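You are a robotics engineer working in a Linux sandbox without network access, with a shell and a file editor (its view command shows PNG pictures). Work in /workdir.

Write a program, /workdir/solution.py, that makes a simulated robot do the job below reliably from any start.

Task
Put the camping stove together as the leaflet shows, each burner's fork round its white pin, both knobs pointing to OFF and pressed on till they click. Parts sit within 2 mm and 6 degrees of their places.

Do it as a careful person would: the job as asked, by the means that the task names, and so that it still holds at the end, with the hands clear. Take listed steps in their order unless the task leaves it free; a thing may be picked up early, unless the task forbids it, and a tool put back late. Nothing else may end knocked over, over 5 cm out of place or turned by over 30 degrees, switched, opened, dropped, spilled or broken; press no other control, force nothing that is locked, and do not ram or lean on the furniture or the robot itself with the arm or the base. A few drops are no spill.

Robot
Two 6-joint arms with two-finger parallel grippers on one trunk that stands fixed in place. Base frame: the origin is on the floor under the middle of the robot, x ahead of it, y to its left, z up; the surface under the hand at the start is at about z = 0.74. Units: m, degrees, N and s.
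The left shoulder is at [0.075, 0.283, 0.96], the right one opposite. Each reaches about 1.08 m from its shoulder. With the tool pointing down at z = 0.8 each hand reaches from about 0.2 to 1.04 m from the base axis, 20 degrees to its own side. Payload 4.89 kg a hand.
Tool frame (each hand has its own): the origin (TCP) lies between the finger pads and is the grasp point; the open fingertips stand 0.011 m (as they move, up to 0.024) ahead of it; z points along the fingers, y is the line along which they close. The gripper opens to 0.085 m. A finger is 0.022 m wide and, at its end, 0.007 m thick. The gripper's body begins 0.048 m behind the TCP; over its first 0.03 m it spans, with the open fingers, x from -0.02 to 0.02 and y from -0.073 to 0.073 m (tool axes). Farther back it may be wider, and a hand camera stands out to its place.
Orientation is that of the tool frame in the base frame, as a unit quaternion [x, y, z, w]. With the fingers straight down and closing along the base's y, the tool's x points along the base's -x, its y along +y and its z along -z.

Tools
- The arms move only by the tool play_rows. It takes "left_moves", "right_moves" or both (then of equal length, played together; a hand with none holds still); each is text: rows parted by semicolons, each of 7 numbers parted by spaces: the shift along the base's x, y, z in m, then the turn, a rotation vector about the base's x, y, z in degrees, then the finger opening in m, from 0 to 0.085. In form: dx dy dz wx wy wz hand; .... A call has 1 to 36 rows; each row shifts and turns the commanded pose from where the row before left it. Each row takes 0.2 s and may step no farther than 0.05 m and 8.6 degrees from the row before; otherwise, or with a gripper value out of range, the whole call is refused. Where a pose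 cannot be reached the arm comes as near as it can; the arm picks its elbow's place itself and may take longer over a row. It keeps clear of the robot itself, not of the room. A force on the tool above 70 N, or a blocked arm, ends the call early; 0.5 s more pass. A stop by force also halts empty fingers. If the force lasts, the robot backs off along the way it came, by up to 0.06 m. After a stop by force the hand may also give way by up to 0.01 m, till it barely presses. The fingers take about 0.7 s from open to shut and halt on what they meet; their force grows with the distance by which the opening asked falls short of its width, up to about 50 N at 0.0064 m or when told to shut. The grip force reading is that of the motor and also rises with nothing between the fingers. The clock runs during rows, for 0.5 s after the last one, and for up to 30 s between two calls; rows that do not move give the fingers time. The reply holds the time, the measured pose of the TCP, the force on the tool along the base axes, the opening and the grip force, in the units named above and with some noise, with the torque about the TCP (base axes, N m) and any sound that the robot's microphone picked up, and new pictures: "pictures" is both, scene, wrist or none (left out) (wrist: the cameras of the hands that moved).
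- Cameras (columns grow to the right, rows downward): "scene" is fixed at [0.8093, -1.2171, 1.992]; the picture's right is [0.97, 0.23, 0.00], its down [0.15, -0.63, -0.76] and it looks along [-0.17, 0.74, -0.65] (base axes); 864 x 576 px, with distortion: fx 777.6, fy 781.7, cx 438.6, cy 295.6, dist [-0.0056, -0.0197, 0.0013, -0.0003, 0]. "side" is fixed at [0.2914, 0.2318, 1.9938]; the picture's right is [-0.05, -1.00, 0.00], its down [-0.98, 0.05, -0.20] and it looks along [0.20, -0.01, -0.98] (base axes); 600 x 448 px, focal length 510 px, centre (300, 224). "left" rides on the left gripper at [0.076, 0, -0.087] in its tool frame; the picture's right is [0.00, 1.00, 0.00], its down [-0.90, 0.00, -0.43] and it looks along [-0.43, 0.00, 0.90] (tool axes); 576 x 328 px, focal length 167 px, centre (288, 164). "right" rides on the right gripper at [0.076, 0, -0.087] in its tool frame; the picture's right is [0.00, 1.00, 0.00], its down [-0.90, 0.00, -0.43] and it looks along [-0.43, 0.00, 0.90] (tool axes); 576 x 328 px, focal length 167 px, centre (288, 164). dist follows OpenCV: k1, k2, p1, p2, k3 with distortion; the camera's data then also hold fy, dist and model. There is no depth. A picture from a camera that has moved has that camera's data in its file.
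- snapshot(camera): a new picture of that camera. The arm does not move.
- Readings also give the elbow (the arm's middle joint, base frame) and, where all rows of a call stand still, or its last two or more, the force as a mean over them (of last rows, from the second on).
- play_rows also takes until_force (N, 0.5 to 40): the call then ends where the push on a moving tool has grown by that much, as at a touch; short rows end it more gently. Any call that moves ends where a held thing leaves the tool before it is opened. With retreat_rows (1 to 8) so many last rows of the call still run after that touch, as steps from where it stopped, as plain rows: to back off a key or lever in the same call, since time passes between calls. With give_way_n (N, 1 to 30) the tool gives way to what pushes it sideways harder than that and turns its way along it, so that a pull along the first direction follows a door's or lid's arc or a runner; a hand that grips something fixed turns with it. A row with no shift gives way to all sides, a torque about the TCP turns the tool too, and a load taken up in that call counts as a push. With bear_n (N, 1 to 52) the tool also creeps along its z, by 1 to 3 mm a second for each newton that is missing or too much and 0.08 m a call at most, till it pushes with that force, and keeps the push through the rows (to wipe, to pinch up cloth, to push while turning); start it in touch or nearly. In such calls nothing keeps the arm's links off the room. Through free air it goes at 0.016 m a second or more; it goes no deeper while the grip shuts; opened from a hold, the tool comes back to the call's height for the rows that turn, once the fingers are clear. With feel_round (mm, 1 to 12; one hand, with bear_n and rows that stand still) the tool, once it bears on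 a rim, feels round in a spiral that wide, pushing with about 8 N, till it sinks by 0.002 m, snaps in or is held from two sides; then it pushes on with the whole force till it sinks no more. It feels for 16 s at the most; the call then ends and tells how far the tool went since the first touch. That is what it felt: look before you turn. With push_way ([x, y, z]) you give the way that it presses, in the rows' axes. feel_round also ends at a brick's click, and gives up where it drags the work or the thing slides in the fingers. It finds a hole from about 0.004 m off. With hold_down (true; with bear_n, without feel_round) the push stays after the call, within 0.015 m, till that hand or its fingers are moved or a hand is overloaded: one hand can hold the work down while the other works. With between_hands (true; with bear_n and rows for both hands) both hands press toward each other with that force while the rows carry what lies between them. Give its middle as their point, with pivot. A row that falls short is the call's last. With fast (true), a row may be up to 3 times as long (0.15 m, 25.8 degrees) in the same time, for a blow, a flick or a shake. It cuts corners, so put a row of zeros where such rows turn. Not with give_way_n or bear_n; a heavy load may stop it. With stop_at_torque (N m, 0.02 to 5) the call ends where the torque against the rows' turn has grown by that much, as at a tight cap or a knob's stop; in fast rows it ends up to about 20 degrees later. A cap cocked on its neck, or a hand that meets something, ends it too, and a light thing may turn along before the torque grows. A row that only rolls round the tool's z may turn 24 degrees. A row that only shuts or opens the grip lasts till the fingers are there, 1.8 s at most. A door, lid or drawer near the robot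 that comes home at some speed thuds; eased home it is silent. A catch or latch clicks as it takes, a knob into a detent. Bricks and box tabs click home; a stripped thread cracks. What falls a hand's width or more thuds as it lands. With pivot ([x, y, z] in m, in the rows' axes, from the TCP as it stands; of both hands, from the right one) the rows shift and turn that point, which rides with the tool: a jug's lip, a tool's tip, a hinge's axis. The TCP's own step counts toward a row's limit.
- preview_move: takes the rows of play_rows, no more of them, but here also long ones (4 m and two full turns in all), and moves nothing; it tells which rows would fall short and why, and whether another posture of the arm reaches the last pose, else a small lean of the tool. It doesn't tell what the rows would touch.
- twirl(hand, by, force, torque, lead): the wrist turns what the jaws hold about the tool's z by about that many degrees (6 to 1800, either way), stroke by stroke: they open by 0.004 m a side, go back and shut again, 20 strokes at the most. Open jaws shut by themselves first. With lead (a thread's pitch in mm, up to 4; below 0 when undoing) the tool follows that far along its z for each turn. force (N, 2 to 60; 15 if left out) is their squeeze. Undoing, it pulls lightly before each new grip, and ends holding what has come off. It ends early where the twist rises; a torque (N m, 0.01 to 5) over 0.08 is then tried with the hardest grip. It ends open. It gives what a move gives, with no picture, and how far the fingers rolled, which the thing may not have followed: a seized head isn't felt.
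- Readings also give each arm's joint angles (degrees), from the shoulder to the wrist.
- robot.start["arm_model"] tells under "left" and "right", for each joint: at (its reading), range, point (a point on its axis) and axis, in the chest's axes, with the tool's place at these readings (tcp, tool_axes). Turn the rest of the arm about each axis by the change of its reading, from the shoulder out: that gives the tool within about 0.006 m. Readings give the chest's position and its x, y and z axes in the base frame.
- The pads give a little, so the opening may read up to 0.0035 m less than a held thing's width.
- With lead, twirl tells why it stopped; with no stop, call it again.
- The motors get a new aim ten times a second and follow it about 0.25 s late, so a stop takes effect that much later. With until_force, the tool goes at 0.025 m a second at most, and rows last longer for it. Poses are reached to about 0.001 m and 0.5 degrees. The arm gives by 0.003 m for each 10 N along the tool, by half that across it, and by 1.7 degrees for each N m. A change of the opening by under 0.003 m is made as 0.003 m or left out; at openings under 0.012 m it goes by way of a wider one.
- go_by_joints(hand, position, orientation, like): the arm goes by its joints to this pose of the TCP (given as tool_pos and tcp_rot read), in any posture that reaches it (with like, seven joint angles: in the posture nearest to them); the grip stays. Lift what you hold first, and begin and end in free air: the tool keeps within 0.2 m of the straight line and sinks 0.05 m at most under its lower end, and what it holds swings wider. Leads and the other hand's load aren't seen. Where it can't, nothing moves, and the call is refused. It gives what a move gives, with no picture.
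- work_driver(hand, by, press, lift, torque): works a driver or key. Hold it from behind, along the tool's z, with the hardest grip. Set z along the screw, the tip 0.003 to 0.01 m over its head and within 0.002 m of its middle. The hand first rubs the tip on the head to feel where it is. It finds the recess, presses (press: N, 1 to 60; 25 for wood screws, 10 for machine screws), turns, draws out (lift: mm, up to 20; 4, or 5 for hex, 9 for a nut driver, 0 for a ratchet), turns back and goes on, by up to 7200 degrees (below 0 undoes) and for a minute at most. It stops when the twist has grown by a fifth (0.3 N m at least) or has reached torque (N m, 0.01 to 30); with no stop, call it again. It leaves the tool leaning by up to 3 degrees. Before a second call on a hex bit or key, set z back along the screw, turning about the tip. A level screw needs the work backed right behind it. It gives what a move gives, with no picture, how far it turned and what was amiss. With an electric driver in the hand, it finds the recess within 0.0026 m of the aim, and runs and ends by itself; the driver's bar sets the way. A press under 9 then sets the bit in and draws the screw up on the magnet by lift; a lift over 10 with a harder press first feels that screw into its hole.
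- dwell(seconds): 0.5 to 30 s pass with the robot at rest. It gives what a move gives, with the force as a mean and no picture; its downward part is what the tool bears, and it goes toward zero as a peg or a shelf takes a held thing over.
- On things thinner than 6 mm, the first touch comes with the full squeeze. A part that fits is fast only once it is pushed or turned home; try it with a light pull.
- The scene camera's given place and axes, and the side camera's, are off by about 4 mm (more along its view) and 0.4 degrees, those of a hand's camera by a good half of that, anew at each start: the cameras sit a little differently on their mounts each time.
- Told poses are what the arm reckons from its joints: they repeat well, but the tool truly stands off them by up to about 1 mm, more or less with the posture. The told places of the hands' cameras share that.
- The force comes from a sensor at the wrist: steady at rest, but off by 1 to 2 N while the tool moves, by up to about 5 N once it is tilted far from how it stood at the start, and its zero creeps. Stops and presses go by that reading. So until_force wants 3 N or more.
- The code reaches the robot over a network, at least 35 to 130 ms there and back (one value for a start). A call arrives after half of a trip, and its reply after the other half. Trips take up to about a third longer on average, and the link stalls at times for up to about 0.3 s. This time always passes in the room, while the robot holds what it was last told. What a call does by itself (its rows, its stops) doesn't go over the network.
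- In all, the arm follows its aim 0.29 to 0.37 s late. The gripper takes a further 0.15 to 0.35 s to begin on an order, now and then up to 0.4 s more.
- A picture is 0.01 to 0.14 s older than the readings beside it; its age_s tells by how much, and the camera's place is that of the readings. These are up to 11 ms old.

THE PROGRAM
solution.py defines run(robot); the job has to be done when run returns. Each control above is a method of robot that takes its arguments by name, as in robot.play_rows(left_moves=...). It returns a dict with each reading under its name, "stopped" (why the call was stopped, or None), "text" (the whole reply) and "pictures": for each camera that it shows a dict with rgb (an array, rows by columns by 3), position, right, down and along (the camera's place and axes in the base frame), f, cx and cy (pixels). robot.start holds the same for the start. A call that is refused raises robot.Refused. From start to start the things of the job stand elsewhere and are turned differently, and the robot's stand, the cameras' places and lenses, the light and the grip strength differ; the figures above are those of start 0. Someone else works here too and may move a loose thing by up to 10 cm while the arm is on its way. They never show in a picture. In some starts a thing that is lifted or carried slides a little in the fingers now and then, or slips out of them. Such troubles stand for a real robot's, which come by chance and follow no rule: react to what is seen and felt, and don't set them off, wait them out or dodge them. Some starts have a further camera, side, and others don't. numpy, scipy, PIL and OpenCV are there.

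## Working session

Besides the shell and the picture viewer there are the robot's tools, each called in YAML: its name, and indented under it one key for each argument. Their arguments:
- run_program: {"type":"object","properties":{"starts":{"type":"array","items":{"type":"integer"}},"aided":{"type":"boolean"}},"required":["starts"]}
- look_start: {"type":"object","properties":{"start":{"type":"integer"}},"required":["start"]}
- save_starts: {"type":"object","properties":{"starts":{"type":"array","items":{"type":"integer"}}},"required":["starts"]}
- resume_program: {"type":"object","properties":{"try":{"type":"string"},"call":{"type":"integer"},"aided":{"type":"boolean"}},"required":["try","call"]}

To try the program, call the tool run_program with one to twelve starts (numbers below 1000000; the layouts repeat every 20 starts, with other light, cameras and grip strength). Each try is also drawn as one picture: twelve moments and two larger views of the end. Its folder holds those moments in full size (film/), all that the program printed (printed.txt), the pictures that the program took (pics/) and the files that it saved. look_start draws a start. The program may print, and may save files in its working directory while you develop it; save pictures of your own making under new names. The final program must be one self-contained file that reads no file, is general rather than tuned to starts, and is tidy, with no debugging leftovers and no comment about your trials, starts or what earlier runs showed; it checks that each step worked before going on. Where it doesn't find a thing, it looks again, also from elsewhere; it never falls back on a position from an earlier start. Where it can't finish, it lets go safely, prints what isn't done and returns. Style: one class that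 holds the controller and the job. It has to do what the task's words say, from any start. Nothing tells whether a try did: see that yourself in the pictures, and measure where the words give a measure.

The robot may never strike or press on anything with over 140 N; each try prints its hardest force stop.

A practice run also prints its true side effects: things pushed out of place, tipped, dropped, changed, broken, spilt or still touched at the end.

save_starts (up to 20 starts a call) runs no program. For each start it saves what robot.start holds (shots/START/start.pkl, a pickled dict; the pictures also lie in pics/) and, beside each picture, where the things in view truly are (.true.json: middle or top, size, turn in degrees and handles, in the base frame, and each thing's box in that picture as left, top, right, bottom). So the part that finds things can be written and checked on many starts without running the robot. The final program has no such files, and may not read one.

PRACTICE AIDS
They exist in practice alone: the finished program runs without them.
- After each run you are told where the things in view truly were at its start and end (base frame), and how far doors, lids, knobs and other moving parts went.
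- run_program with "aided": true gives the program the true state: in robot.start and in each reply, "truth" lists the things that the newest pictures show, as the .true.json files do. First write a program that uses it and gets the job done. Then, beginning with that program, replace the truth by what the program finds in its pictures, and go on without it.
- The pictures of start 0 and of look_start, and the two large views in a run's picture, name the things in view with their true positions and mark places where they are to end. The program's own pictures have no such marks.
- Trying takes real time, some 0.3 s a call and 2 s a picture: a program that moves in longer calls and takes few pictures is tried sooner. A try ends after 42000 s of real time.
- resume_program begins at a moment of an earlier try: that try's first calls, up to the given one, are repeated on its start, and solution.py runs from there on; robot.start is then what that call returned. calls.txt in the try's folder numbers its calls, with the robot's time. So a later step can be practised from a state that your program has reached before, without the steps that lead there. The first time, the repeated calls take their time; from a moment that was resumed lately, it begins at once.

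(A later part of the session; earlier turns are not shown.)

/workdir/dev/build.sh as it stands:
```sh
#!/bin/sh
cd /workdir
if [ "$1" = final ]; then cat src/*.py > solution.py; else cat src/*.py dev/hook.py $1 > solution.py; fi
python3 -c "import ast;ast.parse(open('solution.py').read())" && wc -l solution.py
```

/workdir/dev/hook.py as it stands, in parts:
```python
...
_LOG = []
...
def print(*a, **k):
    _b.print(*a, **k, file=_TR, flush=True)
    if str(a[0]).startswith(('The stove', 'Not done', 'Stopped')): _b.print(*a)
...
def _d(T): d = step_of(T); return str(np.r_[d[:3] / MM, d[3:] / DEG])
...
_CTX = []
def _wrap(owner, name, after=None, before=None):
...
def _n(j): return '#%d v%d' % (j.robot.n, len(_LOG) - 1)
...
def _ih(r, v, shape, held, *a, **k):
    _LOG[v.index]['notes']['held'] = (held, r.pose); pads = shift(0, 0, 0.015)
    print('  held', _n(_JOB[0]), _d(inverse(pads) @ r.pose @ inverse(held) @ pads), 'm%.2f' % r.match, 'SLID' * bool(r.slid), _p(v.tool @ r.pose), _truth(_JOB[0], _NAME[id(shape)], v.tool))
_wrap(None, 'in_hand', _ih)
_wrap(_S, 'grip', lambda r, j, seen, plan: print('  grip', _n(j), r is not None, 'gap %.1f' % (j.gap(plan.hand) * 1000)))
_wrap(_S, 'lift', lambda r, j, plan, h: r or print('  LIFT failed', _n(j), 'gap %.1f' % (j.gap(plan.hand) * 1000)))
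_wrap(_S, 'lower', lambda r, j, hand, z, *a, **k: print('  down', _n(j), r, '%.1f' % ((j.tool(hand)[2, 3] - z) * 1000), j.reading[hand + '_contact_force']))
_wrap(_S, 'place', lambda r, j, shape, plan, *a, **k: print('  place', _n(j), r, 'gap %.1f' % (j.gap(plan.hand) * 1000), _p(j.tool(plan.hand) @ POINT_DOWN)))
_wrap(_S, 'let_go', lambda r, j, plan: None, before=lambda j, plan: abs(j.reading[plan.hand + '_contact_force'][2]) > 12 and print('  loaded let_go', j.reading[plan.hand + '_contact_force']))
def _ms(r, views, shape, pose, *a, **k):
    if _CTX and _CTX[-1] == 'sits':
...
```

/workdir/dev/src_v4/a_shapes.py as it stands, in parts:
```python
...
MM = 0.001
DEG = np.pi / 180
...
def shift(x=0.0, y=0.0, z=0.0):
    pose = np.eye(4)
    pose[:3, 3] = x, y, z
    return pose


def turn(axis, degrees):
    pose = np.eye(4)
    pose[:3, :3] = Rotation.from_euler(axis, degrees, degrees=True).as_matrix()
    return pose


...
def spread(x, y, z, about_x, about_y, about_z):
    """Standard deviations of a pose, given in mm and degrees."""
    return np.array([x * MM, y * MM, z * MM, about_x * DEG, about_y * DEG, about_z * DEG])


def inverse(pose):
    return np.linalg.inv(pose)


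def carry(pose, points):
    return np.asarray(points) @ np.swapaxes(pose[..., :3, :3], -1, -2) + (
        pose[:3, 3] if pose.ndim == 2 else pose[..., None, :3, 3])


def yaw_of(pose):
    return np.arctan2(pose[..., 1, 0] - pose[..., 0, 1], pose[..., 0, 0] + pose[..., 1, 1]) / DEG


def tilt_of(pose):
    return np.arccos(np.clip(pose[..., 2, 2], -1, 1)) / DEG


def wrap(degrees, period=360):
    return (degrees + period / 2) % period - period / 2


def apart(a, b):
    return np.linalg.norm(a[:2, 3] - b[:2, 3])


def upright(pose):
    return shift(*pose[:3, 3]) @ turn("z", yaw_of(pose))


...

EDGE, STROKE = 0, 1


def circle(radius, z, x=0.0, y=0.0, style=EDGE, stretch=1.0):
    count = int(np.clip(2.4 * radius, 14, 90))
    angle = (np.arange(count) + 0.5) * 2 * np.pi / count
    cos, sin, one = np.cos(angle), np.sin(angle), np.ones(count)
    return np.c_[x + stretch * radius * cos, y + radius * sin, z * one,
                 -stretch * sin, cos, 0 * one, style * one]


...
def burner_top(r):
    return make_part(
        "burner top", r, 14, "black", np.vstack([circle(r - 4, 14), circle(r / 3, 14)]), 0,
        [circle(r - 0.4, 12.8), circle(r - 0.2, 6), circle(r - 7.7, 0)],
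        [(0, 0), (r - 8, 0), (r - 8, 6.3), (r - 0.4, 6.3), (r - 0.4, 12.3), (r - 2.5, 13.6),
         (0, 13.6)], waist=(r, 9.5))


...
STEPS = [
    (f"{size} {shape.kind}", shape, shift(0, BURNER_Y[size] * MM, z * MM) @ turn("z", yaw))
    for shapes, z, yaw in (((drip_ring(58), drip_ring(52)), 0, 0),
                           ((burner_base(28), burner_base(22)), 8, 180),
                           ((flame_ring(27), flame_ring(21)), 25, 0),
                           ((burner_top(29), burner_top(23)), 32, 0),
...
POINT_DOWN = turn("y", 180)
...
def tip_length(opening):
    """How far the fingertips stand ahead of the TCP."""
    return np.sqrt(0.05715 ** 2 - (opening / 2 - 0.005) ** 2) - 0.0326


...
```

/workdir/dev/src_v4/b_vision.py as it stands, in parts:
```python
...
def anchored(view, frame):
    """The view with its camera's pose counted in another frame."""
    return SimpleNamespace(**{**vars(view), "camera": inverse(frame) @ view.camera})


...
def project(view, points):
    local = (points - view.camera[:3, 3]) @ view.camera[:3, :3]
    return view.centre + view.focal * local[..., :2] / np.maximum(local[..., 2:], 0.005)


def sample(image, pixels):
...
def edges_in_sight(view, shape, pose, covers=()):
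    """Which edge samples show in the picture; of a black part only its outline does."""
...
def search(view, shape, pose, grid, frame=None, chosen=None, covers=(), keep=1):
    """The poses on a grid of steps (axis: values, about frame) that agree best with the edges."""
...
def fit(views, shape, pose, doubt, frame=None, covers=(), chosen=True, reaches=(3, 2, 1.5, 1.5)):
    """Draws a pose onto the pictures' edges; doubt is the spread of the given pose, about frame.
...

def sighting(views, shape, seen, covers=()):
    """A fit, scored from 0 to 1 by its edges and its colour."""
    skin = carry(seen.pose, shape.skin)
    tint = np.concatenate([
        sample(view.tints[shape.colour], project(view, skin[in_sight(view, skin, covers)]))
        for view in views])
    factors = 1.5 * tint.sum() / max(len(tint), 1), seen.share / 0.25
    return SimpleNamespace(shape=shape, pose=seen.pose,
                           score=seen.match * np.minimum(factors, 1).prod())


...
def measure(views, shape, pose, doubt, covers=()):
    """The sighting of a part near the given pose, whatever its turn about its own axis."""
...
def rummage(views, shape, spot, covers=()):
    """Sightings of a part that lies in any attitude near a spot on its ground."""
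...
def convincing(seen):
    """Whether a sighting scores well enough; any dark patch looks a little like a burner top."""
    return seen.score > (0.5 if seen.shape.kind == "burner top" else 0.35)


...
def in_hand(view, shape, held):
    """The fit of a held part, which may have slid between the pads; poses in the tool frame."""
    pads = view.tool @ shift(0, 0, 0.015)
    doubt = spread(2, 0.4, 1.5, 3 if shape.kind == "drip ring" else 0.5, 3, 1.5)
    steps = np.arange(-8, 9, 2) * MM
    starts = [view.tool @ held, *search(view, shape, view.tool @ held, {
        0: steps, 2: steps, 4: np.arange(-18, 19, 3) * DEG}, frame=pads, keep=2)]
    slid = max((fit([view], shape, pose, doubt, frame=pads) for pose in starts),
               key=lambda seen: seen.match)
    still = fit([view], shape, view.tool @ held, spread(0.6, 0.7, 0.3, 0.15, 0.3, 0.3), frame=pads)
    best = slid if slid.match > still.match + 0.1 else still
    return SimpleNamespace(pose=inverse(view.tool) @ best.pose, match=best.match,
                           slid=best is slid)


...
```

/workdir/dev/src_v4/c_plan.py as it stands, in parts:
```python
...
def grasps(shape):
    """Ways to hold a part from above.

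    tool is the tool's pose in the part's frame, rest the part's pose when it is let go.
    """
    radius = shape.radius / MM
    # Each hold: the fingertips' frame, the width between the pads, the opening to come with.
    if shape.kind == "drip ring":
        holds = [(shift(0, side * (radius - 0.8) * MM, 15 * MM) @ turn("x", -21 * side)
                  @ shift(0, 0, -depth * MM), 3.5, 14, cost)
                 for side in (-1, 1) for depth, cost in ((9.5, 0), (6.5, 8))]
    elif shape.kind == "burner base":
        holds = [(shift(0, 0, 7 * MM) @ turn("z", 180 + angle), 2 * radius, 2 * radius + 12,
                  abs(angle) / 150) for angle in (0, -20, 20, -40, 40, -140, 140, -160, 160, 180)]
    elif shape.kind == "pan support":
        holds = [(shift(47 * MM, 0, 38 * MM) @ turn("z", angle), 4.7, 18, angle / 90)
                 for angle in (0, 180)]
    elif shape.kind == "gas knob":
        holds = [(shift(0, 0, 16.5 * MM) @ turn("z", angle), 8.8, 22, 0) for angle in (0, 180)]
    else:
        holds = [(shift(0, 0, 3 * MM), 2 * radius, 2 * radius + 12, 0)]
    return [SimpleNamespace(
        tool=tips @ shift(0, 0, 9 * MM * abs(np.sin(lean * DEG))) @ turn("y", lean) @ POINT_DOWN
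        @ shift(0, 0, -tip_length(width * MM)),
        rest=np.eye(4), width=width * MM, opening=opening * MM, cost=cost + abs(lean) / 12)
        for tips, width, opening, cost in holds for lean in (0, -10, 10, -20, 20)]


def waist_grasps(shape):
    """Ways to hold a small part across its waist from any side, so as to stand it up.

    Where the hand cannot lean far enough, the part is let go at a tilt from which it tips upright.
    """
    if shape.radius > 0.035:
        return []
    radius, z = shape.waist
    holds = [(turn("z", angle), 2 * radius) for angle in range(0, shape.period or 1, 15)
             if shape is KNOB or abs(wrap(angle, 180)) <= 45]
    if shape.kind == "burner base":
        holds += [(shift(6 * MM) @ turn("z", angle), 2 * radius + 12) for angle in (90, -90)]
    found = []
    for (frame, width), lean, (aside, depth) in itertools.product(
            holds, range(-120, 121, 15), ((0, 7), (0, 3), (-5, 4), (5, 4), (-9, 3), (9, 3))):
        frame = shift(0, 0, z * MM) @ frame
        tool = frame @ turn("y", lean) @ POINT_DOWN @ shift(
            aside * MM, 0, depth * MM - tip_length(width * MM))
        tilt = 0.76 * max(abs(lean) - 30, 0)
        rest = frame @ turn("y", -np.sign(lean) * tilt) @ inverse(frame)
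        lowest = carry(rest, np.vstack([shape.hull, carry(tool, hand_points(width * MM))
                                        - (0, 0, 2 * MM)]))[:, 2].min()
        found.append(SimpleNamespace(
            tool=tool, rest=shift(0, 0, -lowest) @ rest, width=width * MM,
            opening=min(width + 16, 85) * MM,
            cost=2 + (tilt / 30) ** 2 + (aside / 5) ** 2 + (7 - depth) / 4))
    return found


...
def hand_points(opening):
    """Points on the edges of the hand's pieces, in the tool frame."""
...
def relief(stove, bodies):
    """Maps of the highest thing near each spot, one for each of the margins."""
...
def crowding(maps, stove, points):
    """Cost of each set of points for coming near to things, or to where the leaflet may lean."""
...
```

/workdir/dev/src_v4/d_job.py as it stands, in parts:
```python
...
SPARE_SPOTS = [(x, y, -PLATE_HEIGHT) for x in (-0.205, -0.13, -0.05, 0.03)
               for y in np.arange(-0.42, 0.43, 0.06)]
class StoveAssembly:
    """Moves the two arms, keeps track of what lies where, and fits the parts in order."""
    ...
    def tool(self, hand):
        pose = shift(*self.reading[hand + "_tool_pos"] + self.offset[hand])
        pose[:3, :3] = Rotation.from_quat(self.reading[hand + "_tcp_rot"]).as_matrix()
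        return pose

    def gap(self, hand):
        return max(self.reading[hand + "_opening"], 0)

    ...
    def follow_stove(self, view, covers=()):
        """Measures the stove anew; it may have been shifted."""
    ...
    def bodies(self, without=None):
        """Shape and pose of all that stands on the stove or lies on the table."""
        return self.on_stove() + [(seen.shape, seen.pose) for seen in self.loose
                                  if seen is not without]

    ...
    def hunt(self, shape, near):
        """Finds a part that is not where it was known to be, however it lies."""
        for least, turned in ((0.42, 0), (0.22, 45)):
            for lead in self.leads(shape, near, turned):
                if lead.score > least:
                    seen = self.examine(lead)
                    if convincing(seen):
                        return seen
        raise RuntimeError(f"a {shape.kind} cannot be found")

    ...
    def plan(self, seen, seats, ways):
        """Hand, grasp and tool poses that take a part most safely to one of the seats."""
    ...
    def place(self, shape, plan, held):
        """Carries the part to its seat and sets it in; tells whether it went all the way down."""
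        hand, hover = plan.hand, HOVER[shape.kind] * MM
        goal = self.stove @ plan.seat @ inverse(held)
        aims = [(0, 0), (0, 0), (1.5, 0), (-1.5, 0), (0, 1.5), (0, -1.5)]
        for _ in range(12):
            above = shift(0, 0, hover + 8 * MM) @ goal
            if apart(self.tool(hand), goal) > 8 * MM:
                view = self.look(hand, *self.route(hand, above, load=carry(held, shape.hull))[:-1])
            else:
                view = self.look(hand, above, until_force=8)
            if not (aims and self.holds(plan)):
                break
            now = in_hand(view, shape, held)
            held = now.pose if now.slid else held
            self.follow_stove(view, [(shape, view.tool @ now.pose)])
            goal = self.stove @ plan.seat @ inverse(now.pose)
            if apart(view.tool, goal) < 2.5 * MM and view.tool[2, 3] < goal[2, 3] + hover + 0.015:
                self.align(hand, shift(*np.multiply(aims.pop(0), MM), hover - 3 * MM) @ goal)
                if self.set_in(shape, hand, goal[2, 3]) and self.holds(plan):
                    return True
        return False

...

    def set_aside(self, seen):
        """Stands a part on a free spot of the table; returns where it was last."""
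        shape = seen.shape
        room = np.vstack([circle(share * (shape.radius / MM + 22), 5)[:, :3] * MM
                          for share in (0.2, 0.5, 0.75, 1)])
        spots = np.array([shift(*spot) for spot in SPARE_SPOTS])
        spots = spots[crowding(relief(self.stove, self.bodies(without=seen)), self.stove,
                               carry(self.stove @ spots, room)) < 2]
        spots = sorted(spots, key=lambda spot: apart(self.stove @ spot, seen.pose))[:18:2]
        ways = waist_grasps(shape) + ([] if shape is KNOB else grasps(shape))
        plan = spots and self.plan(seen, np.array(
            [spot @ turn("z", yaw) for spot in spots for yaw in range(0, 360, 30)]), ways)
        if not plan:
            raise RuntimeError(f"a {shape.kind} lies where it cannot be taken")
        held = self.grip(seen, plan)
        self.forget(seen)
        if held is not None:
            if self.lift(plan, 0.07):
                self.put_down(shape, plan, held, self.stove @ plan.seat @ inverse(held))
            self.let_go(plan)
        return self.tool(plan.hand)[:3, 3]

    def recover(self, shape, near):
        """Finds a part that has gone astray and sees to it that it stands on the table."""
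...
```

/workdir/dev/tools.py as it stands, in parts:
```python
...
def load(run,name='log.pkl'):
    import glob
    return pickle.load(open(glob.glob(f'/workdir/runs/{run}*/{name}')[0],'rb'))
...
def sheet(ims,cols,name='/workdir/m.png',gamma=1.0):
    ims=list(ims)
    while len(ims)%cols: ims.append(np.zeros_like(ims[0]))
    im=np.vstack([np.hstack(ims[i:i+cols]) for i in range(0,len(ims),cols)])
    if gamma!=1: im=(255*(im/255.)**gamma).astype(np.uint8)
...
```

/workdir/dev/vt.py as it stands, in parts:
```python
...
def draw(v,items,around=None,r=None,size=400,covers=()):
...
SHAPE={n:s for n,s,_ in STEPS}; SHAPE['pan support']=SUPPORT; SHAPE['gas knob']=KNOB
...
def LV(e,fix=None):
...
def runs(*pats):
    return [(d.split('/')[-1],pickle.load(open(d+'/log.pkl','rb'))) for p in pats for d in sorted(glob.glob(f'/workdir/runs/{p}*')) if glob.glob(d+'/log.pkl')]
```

```bash
cd /workdir; awk '/DROP.*support/{f=1} f' runs/013_start47/trace.txt | cut -c1-150 | awk 'NR<=14 || /4 pan/ || /Stopped/' | head -40; python3 - <<'EOF'
exec(open('/workdir/dev/vt.py').read())
import re
name,L=runs('013_start47')[0]
idx=[i for i,e in enumerate(L) if e['ctx'][-1:]==['hunt'] and 'support' in e['part']]
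print(idx[:12], L[idx[0]]['part'])
ims=[draw(LV(L[i]),[],r=1.0) for i in idx[:2]+idx[5:7]]
sheet(ims,2)
print([t for t in L[idx[0]]['truth'] if 'support' in t['name']])
EOF
```

```text
  DROP #211 v86 pan support row 15 of 24 (621.4 441.1 947.5 y6.2 t0.2)
  HUNT #213 v87 pan support [622.1 394.2 987.4]
  make_out #214 v88 1 pan support (606.2 383.4 855.3 y16.7 t41.3) score 0.17 
  make_out #214 v88 1 pan support (615.1 372.6 851.3 y-46.2 t37.5) score 0.11 
  make_out #214 v88 1 pan support (598.4 331.6 854.6 y24.1 t40.0) score 0.09 
  make_out #214 v88 1 pan support (587.8 388.6 855.4 y169.5 t42.5) score 0.17 
  make_out #214 v88 1 pan support (605.1 383.7 854.2 y16.7 t43.4) score 0.20 
  make_out #214 v88 1 pan support (604.1 382.7 853.2 y21.0 t41.4) score 0.15 
  make_out #215 v89 1 pan support (601.6 327.5 851.7 y62.0 t43.0) score 0.13 
  make_out #215 v89 1 pan support (600.7 326.3 850.7 y124.3 t37.2) score 0.11 
  make_out #215 v89 1 pan support (601.5 383.2 850.7 y41.0 t37.6) score 0.12 
  make_out #215 v89 1 pan support (599.6 380.2 853.1 y-27.6 t38.6) score 0.13 
  make_out #215 v89 1 pan support (563.6 366.4 853.3 y86.6 t39.4) score 0.13 
  make_out #215 v89 1 pan support (598.5 372.1 817.8 y-120.4 t4.2) score 0.07 
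  make_out #228 v99 4 pan support (589.7 -50.2 750.7 y140.2 t8.9) score 0.16  TRUE [0.593, -0.048, 0.766] y-172.0 t0 z0.74
  make_out #235 v104 4 pan support (590.2 -51.1 747.8 y53.0 t5.9) score 0.22  TRUE [0.593, -0.048, 0.766] y-172.0 t0 z0.74
  make_out #241 v108 4 pan support (590.3 -51.3 747.7 y53.0 t5.8) score 0.23  TRUE [0.593, -0.048, 0.766] y-172.0 t0 z0.74
  make_out #257 v120 4 pan support (589.7 -49.6 750.2 y139.6 t9.1) score 0.15  TRUE [0.593, -0.048, 0.766] y-172.0 t0 z0.74
  make_out #263 v124 4 pan support (590.4 -49.6 745.6 y-31.8 t4.8) score 0.16  TRUE [0.593, -0.048, 0.766] y-172.0 t0 z0.74
  make_out #269 v128 4 pan support (589.7 -49.7 750.3 y139.6 t9.2) score 0.15  TRUE [0.593, -0.048, 0.766] y-172.0 t0 z0.74
  make_out #275 v132 4 pan support (589.7 -50.2 750.8 y140.4 t9.1) score 0.16  TRUE [0.593, -0.048, 0.766] y-172.0 t0 z0.74
  make_out #281 v136 4 pan support (593.4 -50.3 743.8 y142.9 t4.1) score 0.18  TRUE [0.593, -0.048, 0.766] y-172.0 t0 z0.74
  make_out #288 v141 4 pan support (590.0 -50.1 750.1 y140.5 t8.8) score 0.15  TRUE [0.593, -0.048, 0.766] y-172.0 t0 z0.74
  make_out #294 v145 4 pan support (590.9 -48.0 745.0 y52.7 t4.5) score 0.21  TRUE [0.593, -0.048, 0.766] y-172.0 t0 z0.74
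  make_out #300 v149 4 pan support (589.8 -51.6 746.2 y55.8 t5.4) score 0.15  TRUE [0.593, -0.048, 0.766] y-172.0 t0 z0.74
  make_out #306 v153 4 pan support (590.1 -49.8 750.0 y140.2 t8.6) score 0.16  TRUE [0.593, -0.048, 0.766] y-172.0 t0 z0.74
  make_out #312 v157 4 pan support (591.0 -48.9 744.7 y-32.0 t4.8) score 0.15  TRUE [0.593, -0.048, 0.766] y-172.0 t0 z0.74
Stopped: a pan support cannot be found
[88, 89, 90, 91, 92, 93, 94, 95, 96, 97, 98, 99] large pan support
[{'name': 'pan support', 'centre': [0.577, 0.471, 0.813], 'size': [0.145, 0.145, 0.053], 'yaw': 177.0, 'tilt': 90, 'foot_top_z': [0.71, 0.916]}, {'name': 'pan support', 'centre': [0.593, -0.048, 0.766], 'size': [0.145, 0.145, 0.053], 'yaw': -172.0, 'tilt': 0, 'foot_top_z': [0.74, 0.793]}]
```

View /workdir/m.png

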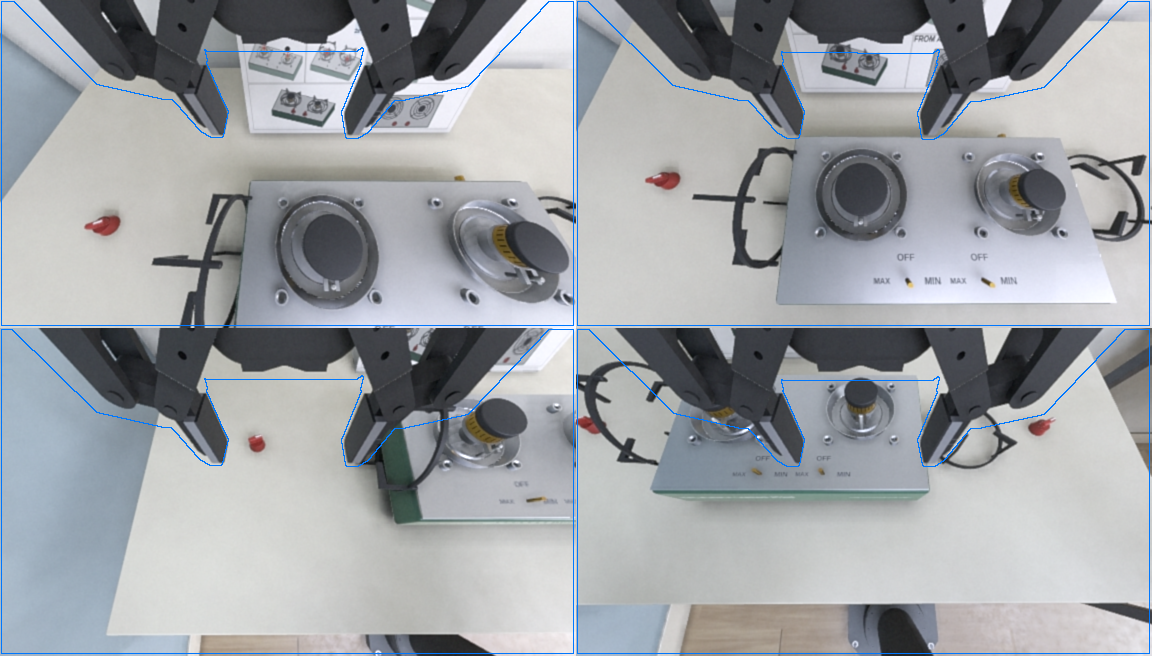

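```bash
cd /workdir; tail -12 runs/013_start43/trace.txt | cut -c1-200; python3 - <<'EOF'
exec(open('/workdir/dev/vt.py').read())
name,L=runs('013_start43')[0]
n=len(L)
e=L[-1]; print(e['stove'][:3,3]); print([(k,(inverse(e['stove'])@p)[:2,3].round(3)) for k,p in e['notes']['make_out'][-1][5]])
ims=[draw(LV(L[i]),[],r=1.0) for i in (n-5,n-4)]
sheet(ims,2)
EOF
```

```text
  make_out #82 v35 1 small burner base (533.1 47.7 847.6 y22.7 t156.4) score 0.34 
  make_out #82 v35 1 small burner base (532.5 47.4 850.2 y31.3 t159.5) score 0.34 
  make_out #82 v35 1 small burner base (578.3 -111.6 754.4 y-61.7 t46.8) score 0.52 
  make_out #87 v39 4 small burner base (579.3 -113.9 760.6 y-82.8 t62.0) score 0.25  TRUE [0.546, -0.126, 0.751] y22.0 t180 z0.74
  make_out #87 v39 1 small burner base (546.6 -130.6 764.8 y123.5 t178.8) score 0.57 
  make_out #91 v43 4 small burner base (547.7 -131.8 761.6 y138.4 t177.7) score 0.47  TRUE [0.546, -0.126, 0.751] y22.0 t180 z0.74
  FOUND #91 v43 small burner base (547.7 -131.8 761.6 y138.4 t177.7) score 0.47  rel [   6.9 -282.4  -48. ]  TRUE [0.546, -0.126, 0.751] y22.0 t180 z0.74
  ASIDE #91 v43 small burner base
  plan #91 v43 None
Stopped: a burner base lies where it cannot be taken
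Not done: small burner base, large flame ring, small flame ring, large burner top, small burner top, large pan support, small pan support, left gas knob, right gas knob
calls 92 pictures 43 time 317.5 real 331 cpu 67
[0.54 0.15 0.81]
[('large burner top', array([-0.23,  0.06])), ('small burner top', array([-0.2 , -0.06])), ('pan support', array([0.03, 0.36])), ('small flame ring', array([-0.24,  0.15])), ('gas knob', array([-0.17,  0.45])), ('pan support', array([ 0.1 , -0.32])), ('large flame ring', array([-0.23, -0.14])), ('gas knob', array([-0.18, -0.21]))]
```

View /workdir/m.png

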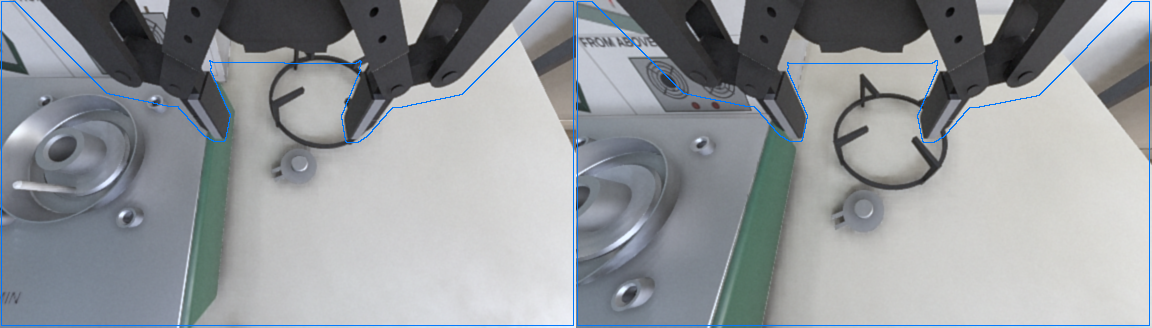

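```bash
cd /workdir; cat > dev/t25.py <<'EOF'
exec(open('/workdir/dev/vt.py').read())
for d in sorted(glob.glob('/workdir/runs/01[1-3]_*')):
    try: L=pickle.load(open(d+'/log.pkl','rb'))
    except Exception: continue
    name=d.split('/')[-1]; out=[]
    for i,e in enumerate(L):
        if 'held' in e['notes'] and 'base' in e['part']:
            T=[t for t in e['truth'] or [] if t['name']==e['part']]
            if not T or T[0]['tilt']>6: continue
            sh=SHAPE[e['part']]; v=LV(e); held,now=e['notes']['held']; ty=T[0]['yaw']-90
            P=v.tool@now; pads=v.tool@shift(0,0,0.015)
            vis=edges_in_sight(v,sh,P)
            Q=search(v,sh,P,{5:np.arange(-12,12.1,1)*DEG},chosen=sh.key&vis)[0]
            a=fit([v],sh,P,spread(.3,.3,.3,.1,.1,.3)); b=fit([v],sh,Q,spread(.3,.3,.3,.1,.1,1.5))
            out.append('%s%d: now%+.1f key%+.1f vis%.1f %.2f/%.2f'%(e['part'][0],i,wrap(yaw_of(P)-ty),wrap(yaw_of(b.pose)-ty),vis[sh.key].mean(),a.match,b.match))
    print(name[4:],' | '.join(out[:5]))
EOF
time python3 dev/t25.py
```

```text
start20 
start21 l27: now-0.4 key-0.4 vis0.7 0.62/0.62
start22 l27: now-0.1 key+0.1 vis0.8 0.48/0.49 | s31: now-0.1 key-0.3 vis0.7 0.59/0.59
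start23 l27: now+0.3 key+0.3 vis0.8 0.56/0.56 | s31: now+0.3 key+0.4 vis0.8 0.59/0.59
start24 l27: now+1.0 key+0.8 vis0.7 0.66/0.66 | s31: now+0.4 key+0.5 vis0.8 0.46/0.47
start25 
start26 l27: now-3.8 key+0.1 vis0.7 0.44/0.61
start27 l27: now-1.0 key-0.9 vis0.8 0.55/0.55 | s31: now-0.0 key+0.4 vis0.8 0.56/0.56
start28 l29: now-0.0 key-0.3 vis0.8 0.59/0.59 | l30: now+0.1 key-0.0 vis0.8 0.62/0.62 | s34: now+0.3 key+0.4 vis0.7 0.58/0.58 | s35: now+0.3 key+0.3 vis0.7 0.53/0.53
start29 l29: now-0.3 key-0.4 vis0.7 0.58/0.58 | l30: now+0.2 key+0.1 vis0.7 0.62/0.62 | s34: now-1.1 key-1.1 vis0.8 0.46/0.46 | s35: now-1.0 key-0.7 vis0.8 0.51/0.52
start30 l29: now+0.2 key+0.1 vis0.8 0.58/0.58 | l30: now+0.3 key+0.3 vis0.8 0.55/0.56 | s34: now+0.3 key+0.5 vis0.8 0.66/0.65 | s35: now-0.2 key-0.2 vis0.8 0.67/0.67
start31 l29: now+0.0 key-0.0 vis0.8 0.54/0.54 | l30: now+0.1 key+0.1 vis0.8 0.56/0.56 | s38: now+0.3 key+0.2 vis0.7 0.68/0.68 | s39: now-0.3 key-0.3 vis0.7 0.62/0.62
start32 l29: now-0.8 key-0.5 vis0.8 0.57/0.59 | l30: now-0.9 key-0.7 vis0.8 0.58/0.59 | s34: now+0.1 key+0.1 vis0.8 0.51/0.51 | s35: now+0.2 key+0.2 vis0.8 0.56/0.56
start33 l30: now+0.8 key+1.1 vis0.6 0.46/0.46 | l31: now+0.3 key+0.5 vis0.6 0.49/0.49 | l51: now-0.1 key-0.2 vis0.8 0.56/0.56 | l52: now+0.5 key+0.5 vis0.8 0.57/0.57 | s56: now+0.3 key+0.2 vis0.8 0.65/0.65
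start34 l35: now-0.2 key-0.4 vis0.6 0.57/0.58 | l36: now+0.5 key+0.5 vis0.6 0.59/0.59 | s40: now+0.3 key+0.5 vis0.8 0.50/0.51 | s41: now+0.7 key+0.7 vis0.8 0.51/0.51
start35 l29: now-1.0 key-0.7 vis0.8 0.60/0.60 | l30: now-1.0 key-0.7 vis0.8 0.57/0.56 | s34: now+0.1 key+0.2 vis0.8 0.64/0.64 | s35: now+0.1 key+0.2 vis0.8 0.62/0.62
start36 l29: now+0.1 key-0.0 vis0.8 0.60/0.61 | l30: now+0.1 key-0.0 vis0.8 0.54/0.54 | s34: now+0.2 key+0.4 vis0.8 0.58/0.58 | s35: now+0.3 key+0.6 vis0.8 0.60/0.61
start37 l29: now+0.7 key+0.6 vis0.8 0.71/0.71 | l30: now+0.8 key+0.7 vis0.8 0.68/0.68 | s34: now-0.7 key-0.5 vis0.7 0.58/0.58 | s35: now-0.2 key+0.1 vis0.7 0.47/0.47
start38 l29: now-0.4 key-0.4 vis0.8 0.54/0.54 | l30: now+0.0 key-0.0 vis0.8 0.51/0.50 | s34: now+0.9 key+0.5 vis0.7 0.65/0.65 | s35: now+0.9 key+0.7 vis0.7 0.55/0.55
start39 l29: now+0.2 key-0.1 vis0.7 0.64/0.65 | l30: now+0.3 key-0.0 vis0.7 0.68/0.69 | s34: now-0.2 key-0.1 vis0.8 0.63/0.63 | s35: now-0.1 key+0.0 vis0.8 0.60/0.61
start40 l69: now-0.1 key-0.2 vis0.8 0.57/0.57 | s73: now-0.9 key-0.7 vis0.7 0.60/0.60 | s74: now-0.9 key-0.7 vis0.7 0.54/0.54
start41 l63: now+0.1 key+0.0 vis0.8 0.52/0.52 | l64: now+0.2 key+0.1 vis0.8 0.61/0.61 | s68: now-0.5 key-0.5 vis0.8 0.50/0.51
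start42 l29: now+0.3 key+0.5 vis0.8 0.54/0.54 | s33: now-1.4 key+0.3 vis0.7 0.43/0.47 | s34: now-2.0 key-0.9 vis0.7 0.40/0.43
start43 l29: now+0.4 key+0.7 vis0.8 0.54/0.54 | l30: now+0.8 key+1.0 vis0.8 0.61/0.61
start44 l30: now+5.0 key+0.8 vis0.8 0.50/0.67 | l31: now+4.2 key-0.1 vis0.8 0.48/0.59 | l34: now+9.2 key+2.1 vis0.6 0.53/0.62 | l35: now+8.8 key+1.7 vis0.6 0.52/0.61 | l36: now+9.2 key+2.2 vis0.6 0.53/0.62
start45 l29: now-0.1 key-0.2 vis0.8 0.67/0.67 | l30: now+0.4 key+0.3 vis0.8 0.61/0.61 | s71: now+0.1 key+0.0 vis0.8 0.65/0.65 | s72: now+1.4 key+1.0 vis0.8 0.57/0.59
start46 l38: now-0.1 key-0.3 vis0.7 0.49/0.49 | l39: now+0.5 key+0.8 vis0.7 0.56/0.57 | s61: now+0.2 key+0.5 vis0.8 0.52/0.52 | s62: now+0.0 key+0.2 vis0.8 0.48/0.48
start47 l60: now+0.4 key+0.4 vis0.8 0.58/0.58 | l61: now-0.1 key-0.0 vis0.8 0.51/0.51 | s65: now+0.1 key-0.2 vis0.8 0.66/0.66 | s66: now+0.0 key-0.1 vis0.8 0.60/0.60
real	0m5.550s
user	0m5.230s
sys	0m0.382s
```

```bash
cd /workdir; python3 - <<'EOF'
import re
def sub(f,a,b):
    s=open(f).read(); assert s.count(a)==1,(f,a,s.count(a)); open(f,'w').write(s.replace(a,b))
A,B,C,D=('src/'+n for n in('a_shapes.py','b_vision.py','c_plan.py','d_job.py'))
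sub(A,'''        [circle(r - 0.4, 12.8), circle(r - 0.2, 6), circle(r - 7.7, 0)],
        [(0, 0), (r - 8, 0), (r - 8, 6.3),''','''        [circle(r - 0.4, 12.8), circle(r - 0.2, 6), circle(r - STEM_INSET, 0)],
        [(0, 0), (r - 10, 0), (r - 10, 6.3),''')
sub(A,'''EDGE, STROKE = 0, 1
''','''EDGE, STROKE = 0, 1
STEM_INSET = 9.6
''')
sub(B,'''def sighting(views, shape, seen, covers=()):
    """A fit, scored from 0 to 1 by its edges and its colour."""
''','''def stem_shows(views, shape, pose):
    """Whether the upper face of a burner top shows the stem, as a disc in a darker ring."""
    rings = np.array([[circle(shape.radius / MM - STEM_INSET, z)[:, :3] * (scale, scale, 1) * MM
                       for z in 10 + np.sign(pose[2, 2]) * np.array([4, 7, 10])]
                      for scale in (0.88, 1.12)])
    inner, outer = np.dstack([sample(view.image, project(view, carry(pose, rings))).mean(-1)
                              for view in views])
    return np.median(inner - 1.1 * outer, axis=-1).max() > 0


def sighting(views, shape, seen, covers=()):
    """A fit, scored from 0 to 1 by its edges, its colour and the side that it shows."""
''')
sub(B,'''    factors = 1.5 * tint.sum() / max(len(tint), 1), seen.share / 0.25
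''','''    factors = [1.5 * tint.sum() / max(len(tint), 1), seen.share / 0.25]
    if shape.kind == "burner top" and abs(seen.pose[2, 2]) > 0.8:
        factors.append(1 if stem_shows(views, shape, seen.pose) == (seen.pose[2, 2] < 0) else 0.25)
''')
sub(B,'''    """The fit of a held part, which may have slid between the pads; poses in the tool frame."""''',
'''    """A held part's pose in the tool frame, and whether it has slid between the pads."""''')
sub(B,'''    return SimpleNamespace(pose=inverse(view.tool) @ best.pose, match=best.match,
                           slid=best is slid)
''','''    if shape.kind == "burner base":
        pose = search(view, shape, best.pose, {5: np.arange(-12, 13) * DEG},
                      chosen=shape.key & edges_in_sight(view, shape, best.pose))[0]
        spun = fit([view], shape, pose, spread(0.3, 0.3, 0.3, 0.1, 0.1, 1.5))
        best = spun if spun.match > best.match + 0.02 else best
    return inverse(view.tool) @ best.pose, best is not still
''')
sub(D,'''            now = in_hand(view, shape, held)
            held = now.pose if now.slid else held
            self.follow_stove(view, [(shape, view.tool @ now.pose)])
            goal = self.stove @ plan.seat @ inverse(now.pose)
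''','''            now, slid = in_hand(view, shape, held)
            held = now if slid else held
            self.follow_stove(view, [(shape, view.tool @ now)])
            goal = self.stove @ plan.seat @ inverse(now)
''')
sub(C,'''    Where the hand cannot lean far enough, the part is let go at a tilt from which it tips upright.
''','''    Where the hand cannot lean far enough, the part is let go at a tilt from which it tips upright.
    As a last resort, a part that lies upside down is only moved to where there is more room.
''')
sub(C,'''            holds, range(-120, 121, 15), ((0, 7), (0, 3), (-5, 4), (5, 4), (-9, 3), (9, 3))):''',
'''            holds, (*range(-120, 121, 15), 180),
            ((0, 7), (0, 3), (-5, 4), (5, 4), (-9, 3), (9, 3))):''')
sub(C,'''        tilt = 0.76 * max(abs(lean) - 30, 0)
''','''        tilt = 180 if lean == 180 else 0.76 * max(abs(lean) - 30, 0)
''')
sub(D,'''        room = np.vstack([circle(share * (shape.radius / MM + 22), 5)[:, :3] * MM
                          for share in (0.2, 0.5, 0.75, 1)])
        spots = np.array([shift(*spot) for spot in SPARE_SPOTS])
        spots = spots[crowding(relief(self.stove, self.bodies(without=seen)), self.stove,
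                               carry(self.stove @ spots, room)) < 2]
        spots = sorted(spots, key=lambda spot: apart(self.stove @ spot, seen.pose))[:18:2]
''','''        spots = self.free_spots(seen)[:18:2]
''')
sub(D,'''    def set_aside(self, seen):
''','''    def free_spots(self, seen):
        """Spots on the table that have room for a part, the near and roomy ones first."""
        maps = relief(self.stove, self.bodies(without=seen))
        ranked = []
        for spot in itertools.starmap(shift, SPARE_SPOTS):
            rings = [circle(radius, 5)[:, :3] * MM for radius in np.arange(8, 120, 8)]
            free = sum(itertools.takewhile(bool, (
                crowding(maps, self.stove, carry(self.stove @ spot, ring)) < 2 for ring in rings)))
            if 8 * MM * free > seen.shape.radius + 18 * MM:
                ranked.append((apart(self.stove @ spot, seen.pose) - 0.03 * free, spot))
        return [spot for _, spot in sorted(ranked, key=lambda entry: entry[0])]

    def set_aside(self, seen):
''')
sub(D,'''                    if convincing(seen):
                        return seen''','''                    if seen.score > least and convincing(seen):
                        return seen''')
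sub('dev/hook.py','''    _LOG[v.index]['notes']['held'] = (held, r.pose);''','''    r = SimpleNamespace(pose=r[0], slid=r[1], match=0)
    _LOG[v.index]['notes']['held'] = (held, r.pose);''')
sub('dev/hook.py',''' 'm%.2f' % r.match, 'SLID\'''',''' 'SLID\'''')
sub('dev/hook.py','''r is not None, 'gap %.1f' % (j.gap(plan.hand) * 1000)))''','''r is not None, 'gap %.1f' % (j.gap(plan.hand) * 1000)))
def _desc(r, j, hand, *goals, **k):
    if _CTX and _CTX[-1] == 'grip' and k.get('stride') == 0.006:
        d = inverse(goals[-1]) @ j.tool(hand)
        if np.linalg.norm(d[:3, 3]) > 0.0015 or not r: print('  descent', _n(j), r, (j.tool(hand)[:3, 3] - goals[-1][:3, 3]) * 1000, _d(d), j.reading[hand + '_contact_force'])
_wrap(_S, 'move', _desc)''')
EOF
cat > dev/inject2.py <<'EOF'

# practice only: turns tops and bases upside down, to exercise the recovery
_waist = waist_grasps
def _flipping(shape):
    radius, z = shape.waist; found = []
    for lean in (-60, 60):
        frame = shift(0, 0, z * MM)
        tool = frame @ turn("y", lean) @ POINT_DOWN @ shift(0, 0, 3 * MM - tip_length(2 * radius * MM))
        rest = frame @ turn("y", -np.sign(lean) * 114) @ inverse(frame)
        lowest = carry(rest, np.vstack([shape.hull, carry(tool, hand_points(2 * radius * MM)) - (0, 0, 2 * MM)]))[:, 2].min()
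        found.append(SimpleNamespace(tool=tool, rest=shift(0, 0, -lowest) @ rest, width=2 * radius * MM, opening=(2 * radius + 16) * MM, cost=0))
    return found
def _assemble(job):
    global waist_grasps, grasps
    for index in (7, 6, 3):
        name, shape, _ = STEPS[index]; job._part = name; job.setbacks = 0
        print('== flip', name)
        seen = max((s for s in job.loose if s.shape is shape), key=lambda s: s.score)
        keep = grasps; waist_grasps = _flipping; grasps = lambda shape: []
        try: near = job.set_aside(seen)
        except RuntimeError as e: print('  cannot flip', e); continue
        finally: waist_grasps = _waist; grasps = keep
        try: job.recover(shape, near)
        except RuntimeError as e: print('Stopped', e)
StoveAssembly.assemble = _assemble
EOF
sh dev/build.sh dev/inject2.py; python3 - <<'EOF'
exec(open('/workdir/dev/vt.py').read())
name,L=runs('013_start44')[0]
sh=SHAPE['small burner top']
for idx,c in (((91,92,93,94),(0.565,0.076,0.8088)),((105,106,107,108),(0.387,0.101,0.7386)),((90,),(0.565,0.076,0.8088)),((97,),(0.387,0.101,0.7386)),((104,),(0.387,0.101,0.7386))):
    S=sorted(rummage([LV(L[i]) for i in idx],sh,np.array(c)),key=lambda s:-s.score)
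    print(idx,[(round(s.score,2),int(tilt_of(s.pose)),round(s.pose[2,3]*1000)) for s in S[:5]])
e=L[115]; v=anchored(LV(e),e['stove']); print(measure([v],sh,e['notes']['seat'][1],spread(1,1,1,2,2,3)).score)
EOF
```

```text
1680 solution.py
(91, 92, 93, 94) [(np.float64(0.86), 179, 824), (np.float64(0.82), 179, 824), (np.float64(0.82), 179, 824), (np.float64(0.81), 179, 824), (np.float64(0.81), 179, 824)]
(105, 106, 107, 108) [(np.float64(0.91), 179, 753), (np.float64(0.91), 179, 753), (np.float64(0.91), 178, 753), (np.float64(0.91), 179, 753), (np.float64(0.91), 179, 753)]
(90,) [(np.float64(0.89), 179, 823), (np.float64(0.87), 178, 823), (np.float64(0.87), 178, 823), (np.float64(0.86), 179, 823), (np.float64(0.67), 110, 829)]
(97,) [(np.float64(0.97), 14, 737), (np.float64(0.96), 165, 754), (np.float64(0.96), 179, 751), (np.float64(0.96), 2, 736), (np.float64(0.96), 170, 753)]
(104,) [(np.float64(0.97), 170, 752), (np.float64(0.97), 2, 735), (np.float64(0.97), 164, 753), (np.float64(0.96), 16, 736), (np.float64(0.96), 24, 738)]
0.2084087766839128
```

```bash
cd /workdir; python3 - <<'EOF'
s=open('src/d_job.py').read()
a=s.index('        ranked = []\n'); b=s.index('    def set_aside(self, seen):')
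s=s[:a]+'''        spots = np.array([shift(*spot) for spot in SPARE_SPOTS])
        rings = [carry(self.stove @ spots, circle(r, 5)[:, :3] * MM) for r in range(8, 120, 8)]
        free = [crowding(maps, self.stove, ring) < 2 for ring in rings]
        room = 8 * MM * np.cumprod(free, 0).sum(0)
        far = [apart(self.stove @ spot, seen.pose) for spot in spots]
        return [spots[i] for i in np.argsort(far - 4 * room) if room[i] > seen.shape.radius + 0.018]

'''+s[b:]
open('src/d_job.py','w').write(s)
EOF
sh dev/build.sh dev/inject2.py
```

```text
1678 solution.py
```

run_program:
  starts: [44,43,46]
  aided: true

```text
start 44: the program ran to its end; ended at 420 s after 105 calls; force stops 0; side effects: none; picture: runs/015_start44/film.png
truly, at the start (base frame, m): large drip ring middle [0.445, -0.274, 0.747], turned 76.0 degrees; large burner base middle [0.394, 0.419, 0.751], turned 63.0 degrees; large flame ring middle [0.525, -0.149, 0.746], turned -84.0 degrees; large burner top middle [0.371, 0.171, 0.747], turned -88.0 degrees; pan support middle [0.571, 0.437, 0.766], turned -65.0 degrees; small drip ring middle [0.387, 0.553, 0.747], turned -72.0 degrees; small burner base middle [0.381, -0.14, 0.751], turned 145.0 degrees; small flame ring middle [0.377, 0.25, 0.746], turned -9.0 degrees; small burner top middle [0.382, 0.044, 0.747], turned -174.0 degrees; pan support middle [0.655, -0.218, 0.766], turned -79.0 degrees; gas knob middle [0.727, 0.613, 0.753], turned 33.0 degrees; gas knob middle [0.542, -0.385, 0.753], turned 97.0 degrees; camping stove middle [0.577, 0.1, 0.791], turned -90.0 degrees; leaflet middle [0.853, 0.095, 0.873], turned -91.0 degrees
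truly, at the end (base frame, m): large drip ring middle [0.445, -0.274, 0.747], turned 76.0 degrees; large burner base middle [0.394, 0.419, 0.751], turned 63.0 degrees; large flame ring middle [0.525, -0.149, 0.746], turned -84.0 degrees; large burner top middle [0.358, 0.142, 0.747], turned -161.0 degrees; pan support middle [0.571, 0.437, 0.766], turned -65.0 degrees; small drip ring middle [0.387, 0.553, 0.747], turned -72.0 degrees; small burner base middle [0.381, -0.14, 0.751], turned 145.0 degrees; small flame ring middle [0.377, 0.25, 0.746], turned -9.0 degrees; small burner top middle [0.348, 0.039, 0.747], turned -90.0 degrees; pan support middle [0.655, -0.218, 0.766], turned -79.0 degrees; gas knob middle [0.727, 0.613, 0.753], turned 33.0 degrees; gas knob middle [0.542, -0.385, 0.753], turned 97.0 degrees
Not done: large drip ring, small drip ring, large burner base, small burner base, large flame ring, small flame ring, large burner top, small burner top, large pan support, small pan support, left gas knob, right gas knob

start 43: the program ran to its end; ended at 226 s after 52 calls; force stops 0; side effects: none; picture: runs/015_start43/film.png
truly, at the start (base frame, m): large drip ring middle [0.434, -0.236, 0.747], turned 142.0 degrees; large burner base middle [0.332, 0.397, 0.751], turned -87.0 degrees; large flame ring middle [0.312, 0.009, 0.746], turned -4.0 degrees; large burner top middle [0.311, 0.21, 0.747], turned -90.0 degrees; pan support middle [0.565, 0.512, 0.766], turned -110.0 degrees; small drip ring middle [0.337, 0.498, 0.747], turned 179.0 degrees; small burner base middle [0.289, -0.14, 0.751], turned -18.0 degrees; small flame ring middle [0.304, 0.299, 0.746], turned 49.0 degrees; small burner top middle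 [0.336, 0.093, 0.747], turned 28.0 degrees; pan support middle [0.642, -0.165, 0.766], turned 165.0 degrees; gas knob middle [0.371, 0.594, 0.753], turned -177.0 degrees; gas knob middle [0.356, -0.066, 0.753], turned -130.0 degrees; camping stove middle [0.527, 0.15, 0.791], turned -90.0 degrees; leaflet middle [0.769, 0.184, 0.873], turned -89.0 degrees
truly, at the end (base frame, m): large drip ring middle [0.434, -0.236, 0.747], turned 142.0 degrees; large burner base middle [0.332, 0.397, 0.751], turned -87.0 degrees; large flame ring middle [0.312, 0.009, 0.746], turned -4.0 degrees; large burner top middle [0.317, 0.188, 0.747], turned -153.0 degrees; pan support middle [0.565, 0.512, 0.766], turned -110.0 degrees; small drip ring middle [0.337, 0.498, 0.747], turned 179.0 degrees; small burner base middle [0.289, -0.14, 0.751], turned -18.0 degrees; small flame ring middle [0.304, 0.299, 0.746], turned 49.0 degrees; small burner top middle [0.336, 0.093, 0.747], turned 28.0 degrees; pan support middle [0.642, -0.165, 0.766], turned 165.0 degrees; gas knob middle [0.371, 0.594, 0.753], turned -177.0 degrees; gas knob middle [0.356, -0.066, 0.753], turned -130.0 degrees
Not done: large drip ring, small drip ring, large burner base, small burner base, large flame ring, small flame ring, large burner top, small burner top, large pan support, small pan support, left gas knob, right gas knob

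start 46: the program ran to its end; ended at 257 s after 63 calls; force stops 0; side effects: none; picture: runs/015_start46/film.png
truly, at the start (base frame, m): large drip ring middle [0.332, -0.28, 0.747], turned -64.0 degrees; large burner base middle [0.331, 0.441, 0.751], turned -172.0 degrees; large flame ring middle [0.414, -0.105, 0.746], turned -158.0 degrees; large burner top middle [0.361, 0.189, 0.747], turned -180.0 degrees; pan support middle [0.573, 0.479, 0.766], turned -47.0 degrees; small drip ring middle [0.391, 0.618, 0.747], turned -11.0 degrees; small burner base middle [0.462, -0.23, 0.751], turned 80.0 degrees; small flame ring middle [0.307, 0.266, 0.746], turned -5.0 degrees; small burner top middle [0.36, 0.066, 0.747], turned -127.0 degrees; pan support middle [0.637, -0.168, 0.766], turned -137.0 degrees; gas knob middle [0.593, 0.638, 0.753], turned 33.0 degrees; gas knob middle [0.452, -0.376, 0.753], turned 115.0 degrees; leaflet middle [0.836, 0.165, 0.873], turned -92.0 degrees; camping stove middle [0.527, 0.15, 0.791], turned -90.0 degrees
truly, at the end (base frame, m): large drip ring middle [0.332, -0.28, 0.747], turned -64.0 degrees; large burner base middle [0.331, 0.441, 0.751], turned -172.0 degrees; large flame ring middle [0.414, -0.105, 0.746], turned -158.0 degrees; large burner top middle [0.361, 0.189, 0.747], turned -180.0 degrees; pan support middle [0.573, 0.479, 0.766], turned -47.0 degrees; small drip ring middle [0.391, 0.618, 0.747], turned -11.0 degrees; small burner base middle [0.462, -0.23, 0.751], turned 80.0 degrees; small flame ring middle [0.307, 0.266, 0.746], turned -5.0 degrees; small burner top middle [0.302, -0.033, 0.747], turned 78.0 degrees; pan support middle [0.637, -0.168, 0.766],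 turned -137.0 degrees; gas knob middle [0.593, 0.638, 0.753], turned 33.0 degrees; gas knob middle [0.452, -0.376, 0.753], turned 115.0 degrees
Not done: large drip ring, small drip ring, large burner base, small burner base, large flame ring, small flame ring, large burner top, small burner top, large pan support, small pan support, left gas knob, right gas knob
```

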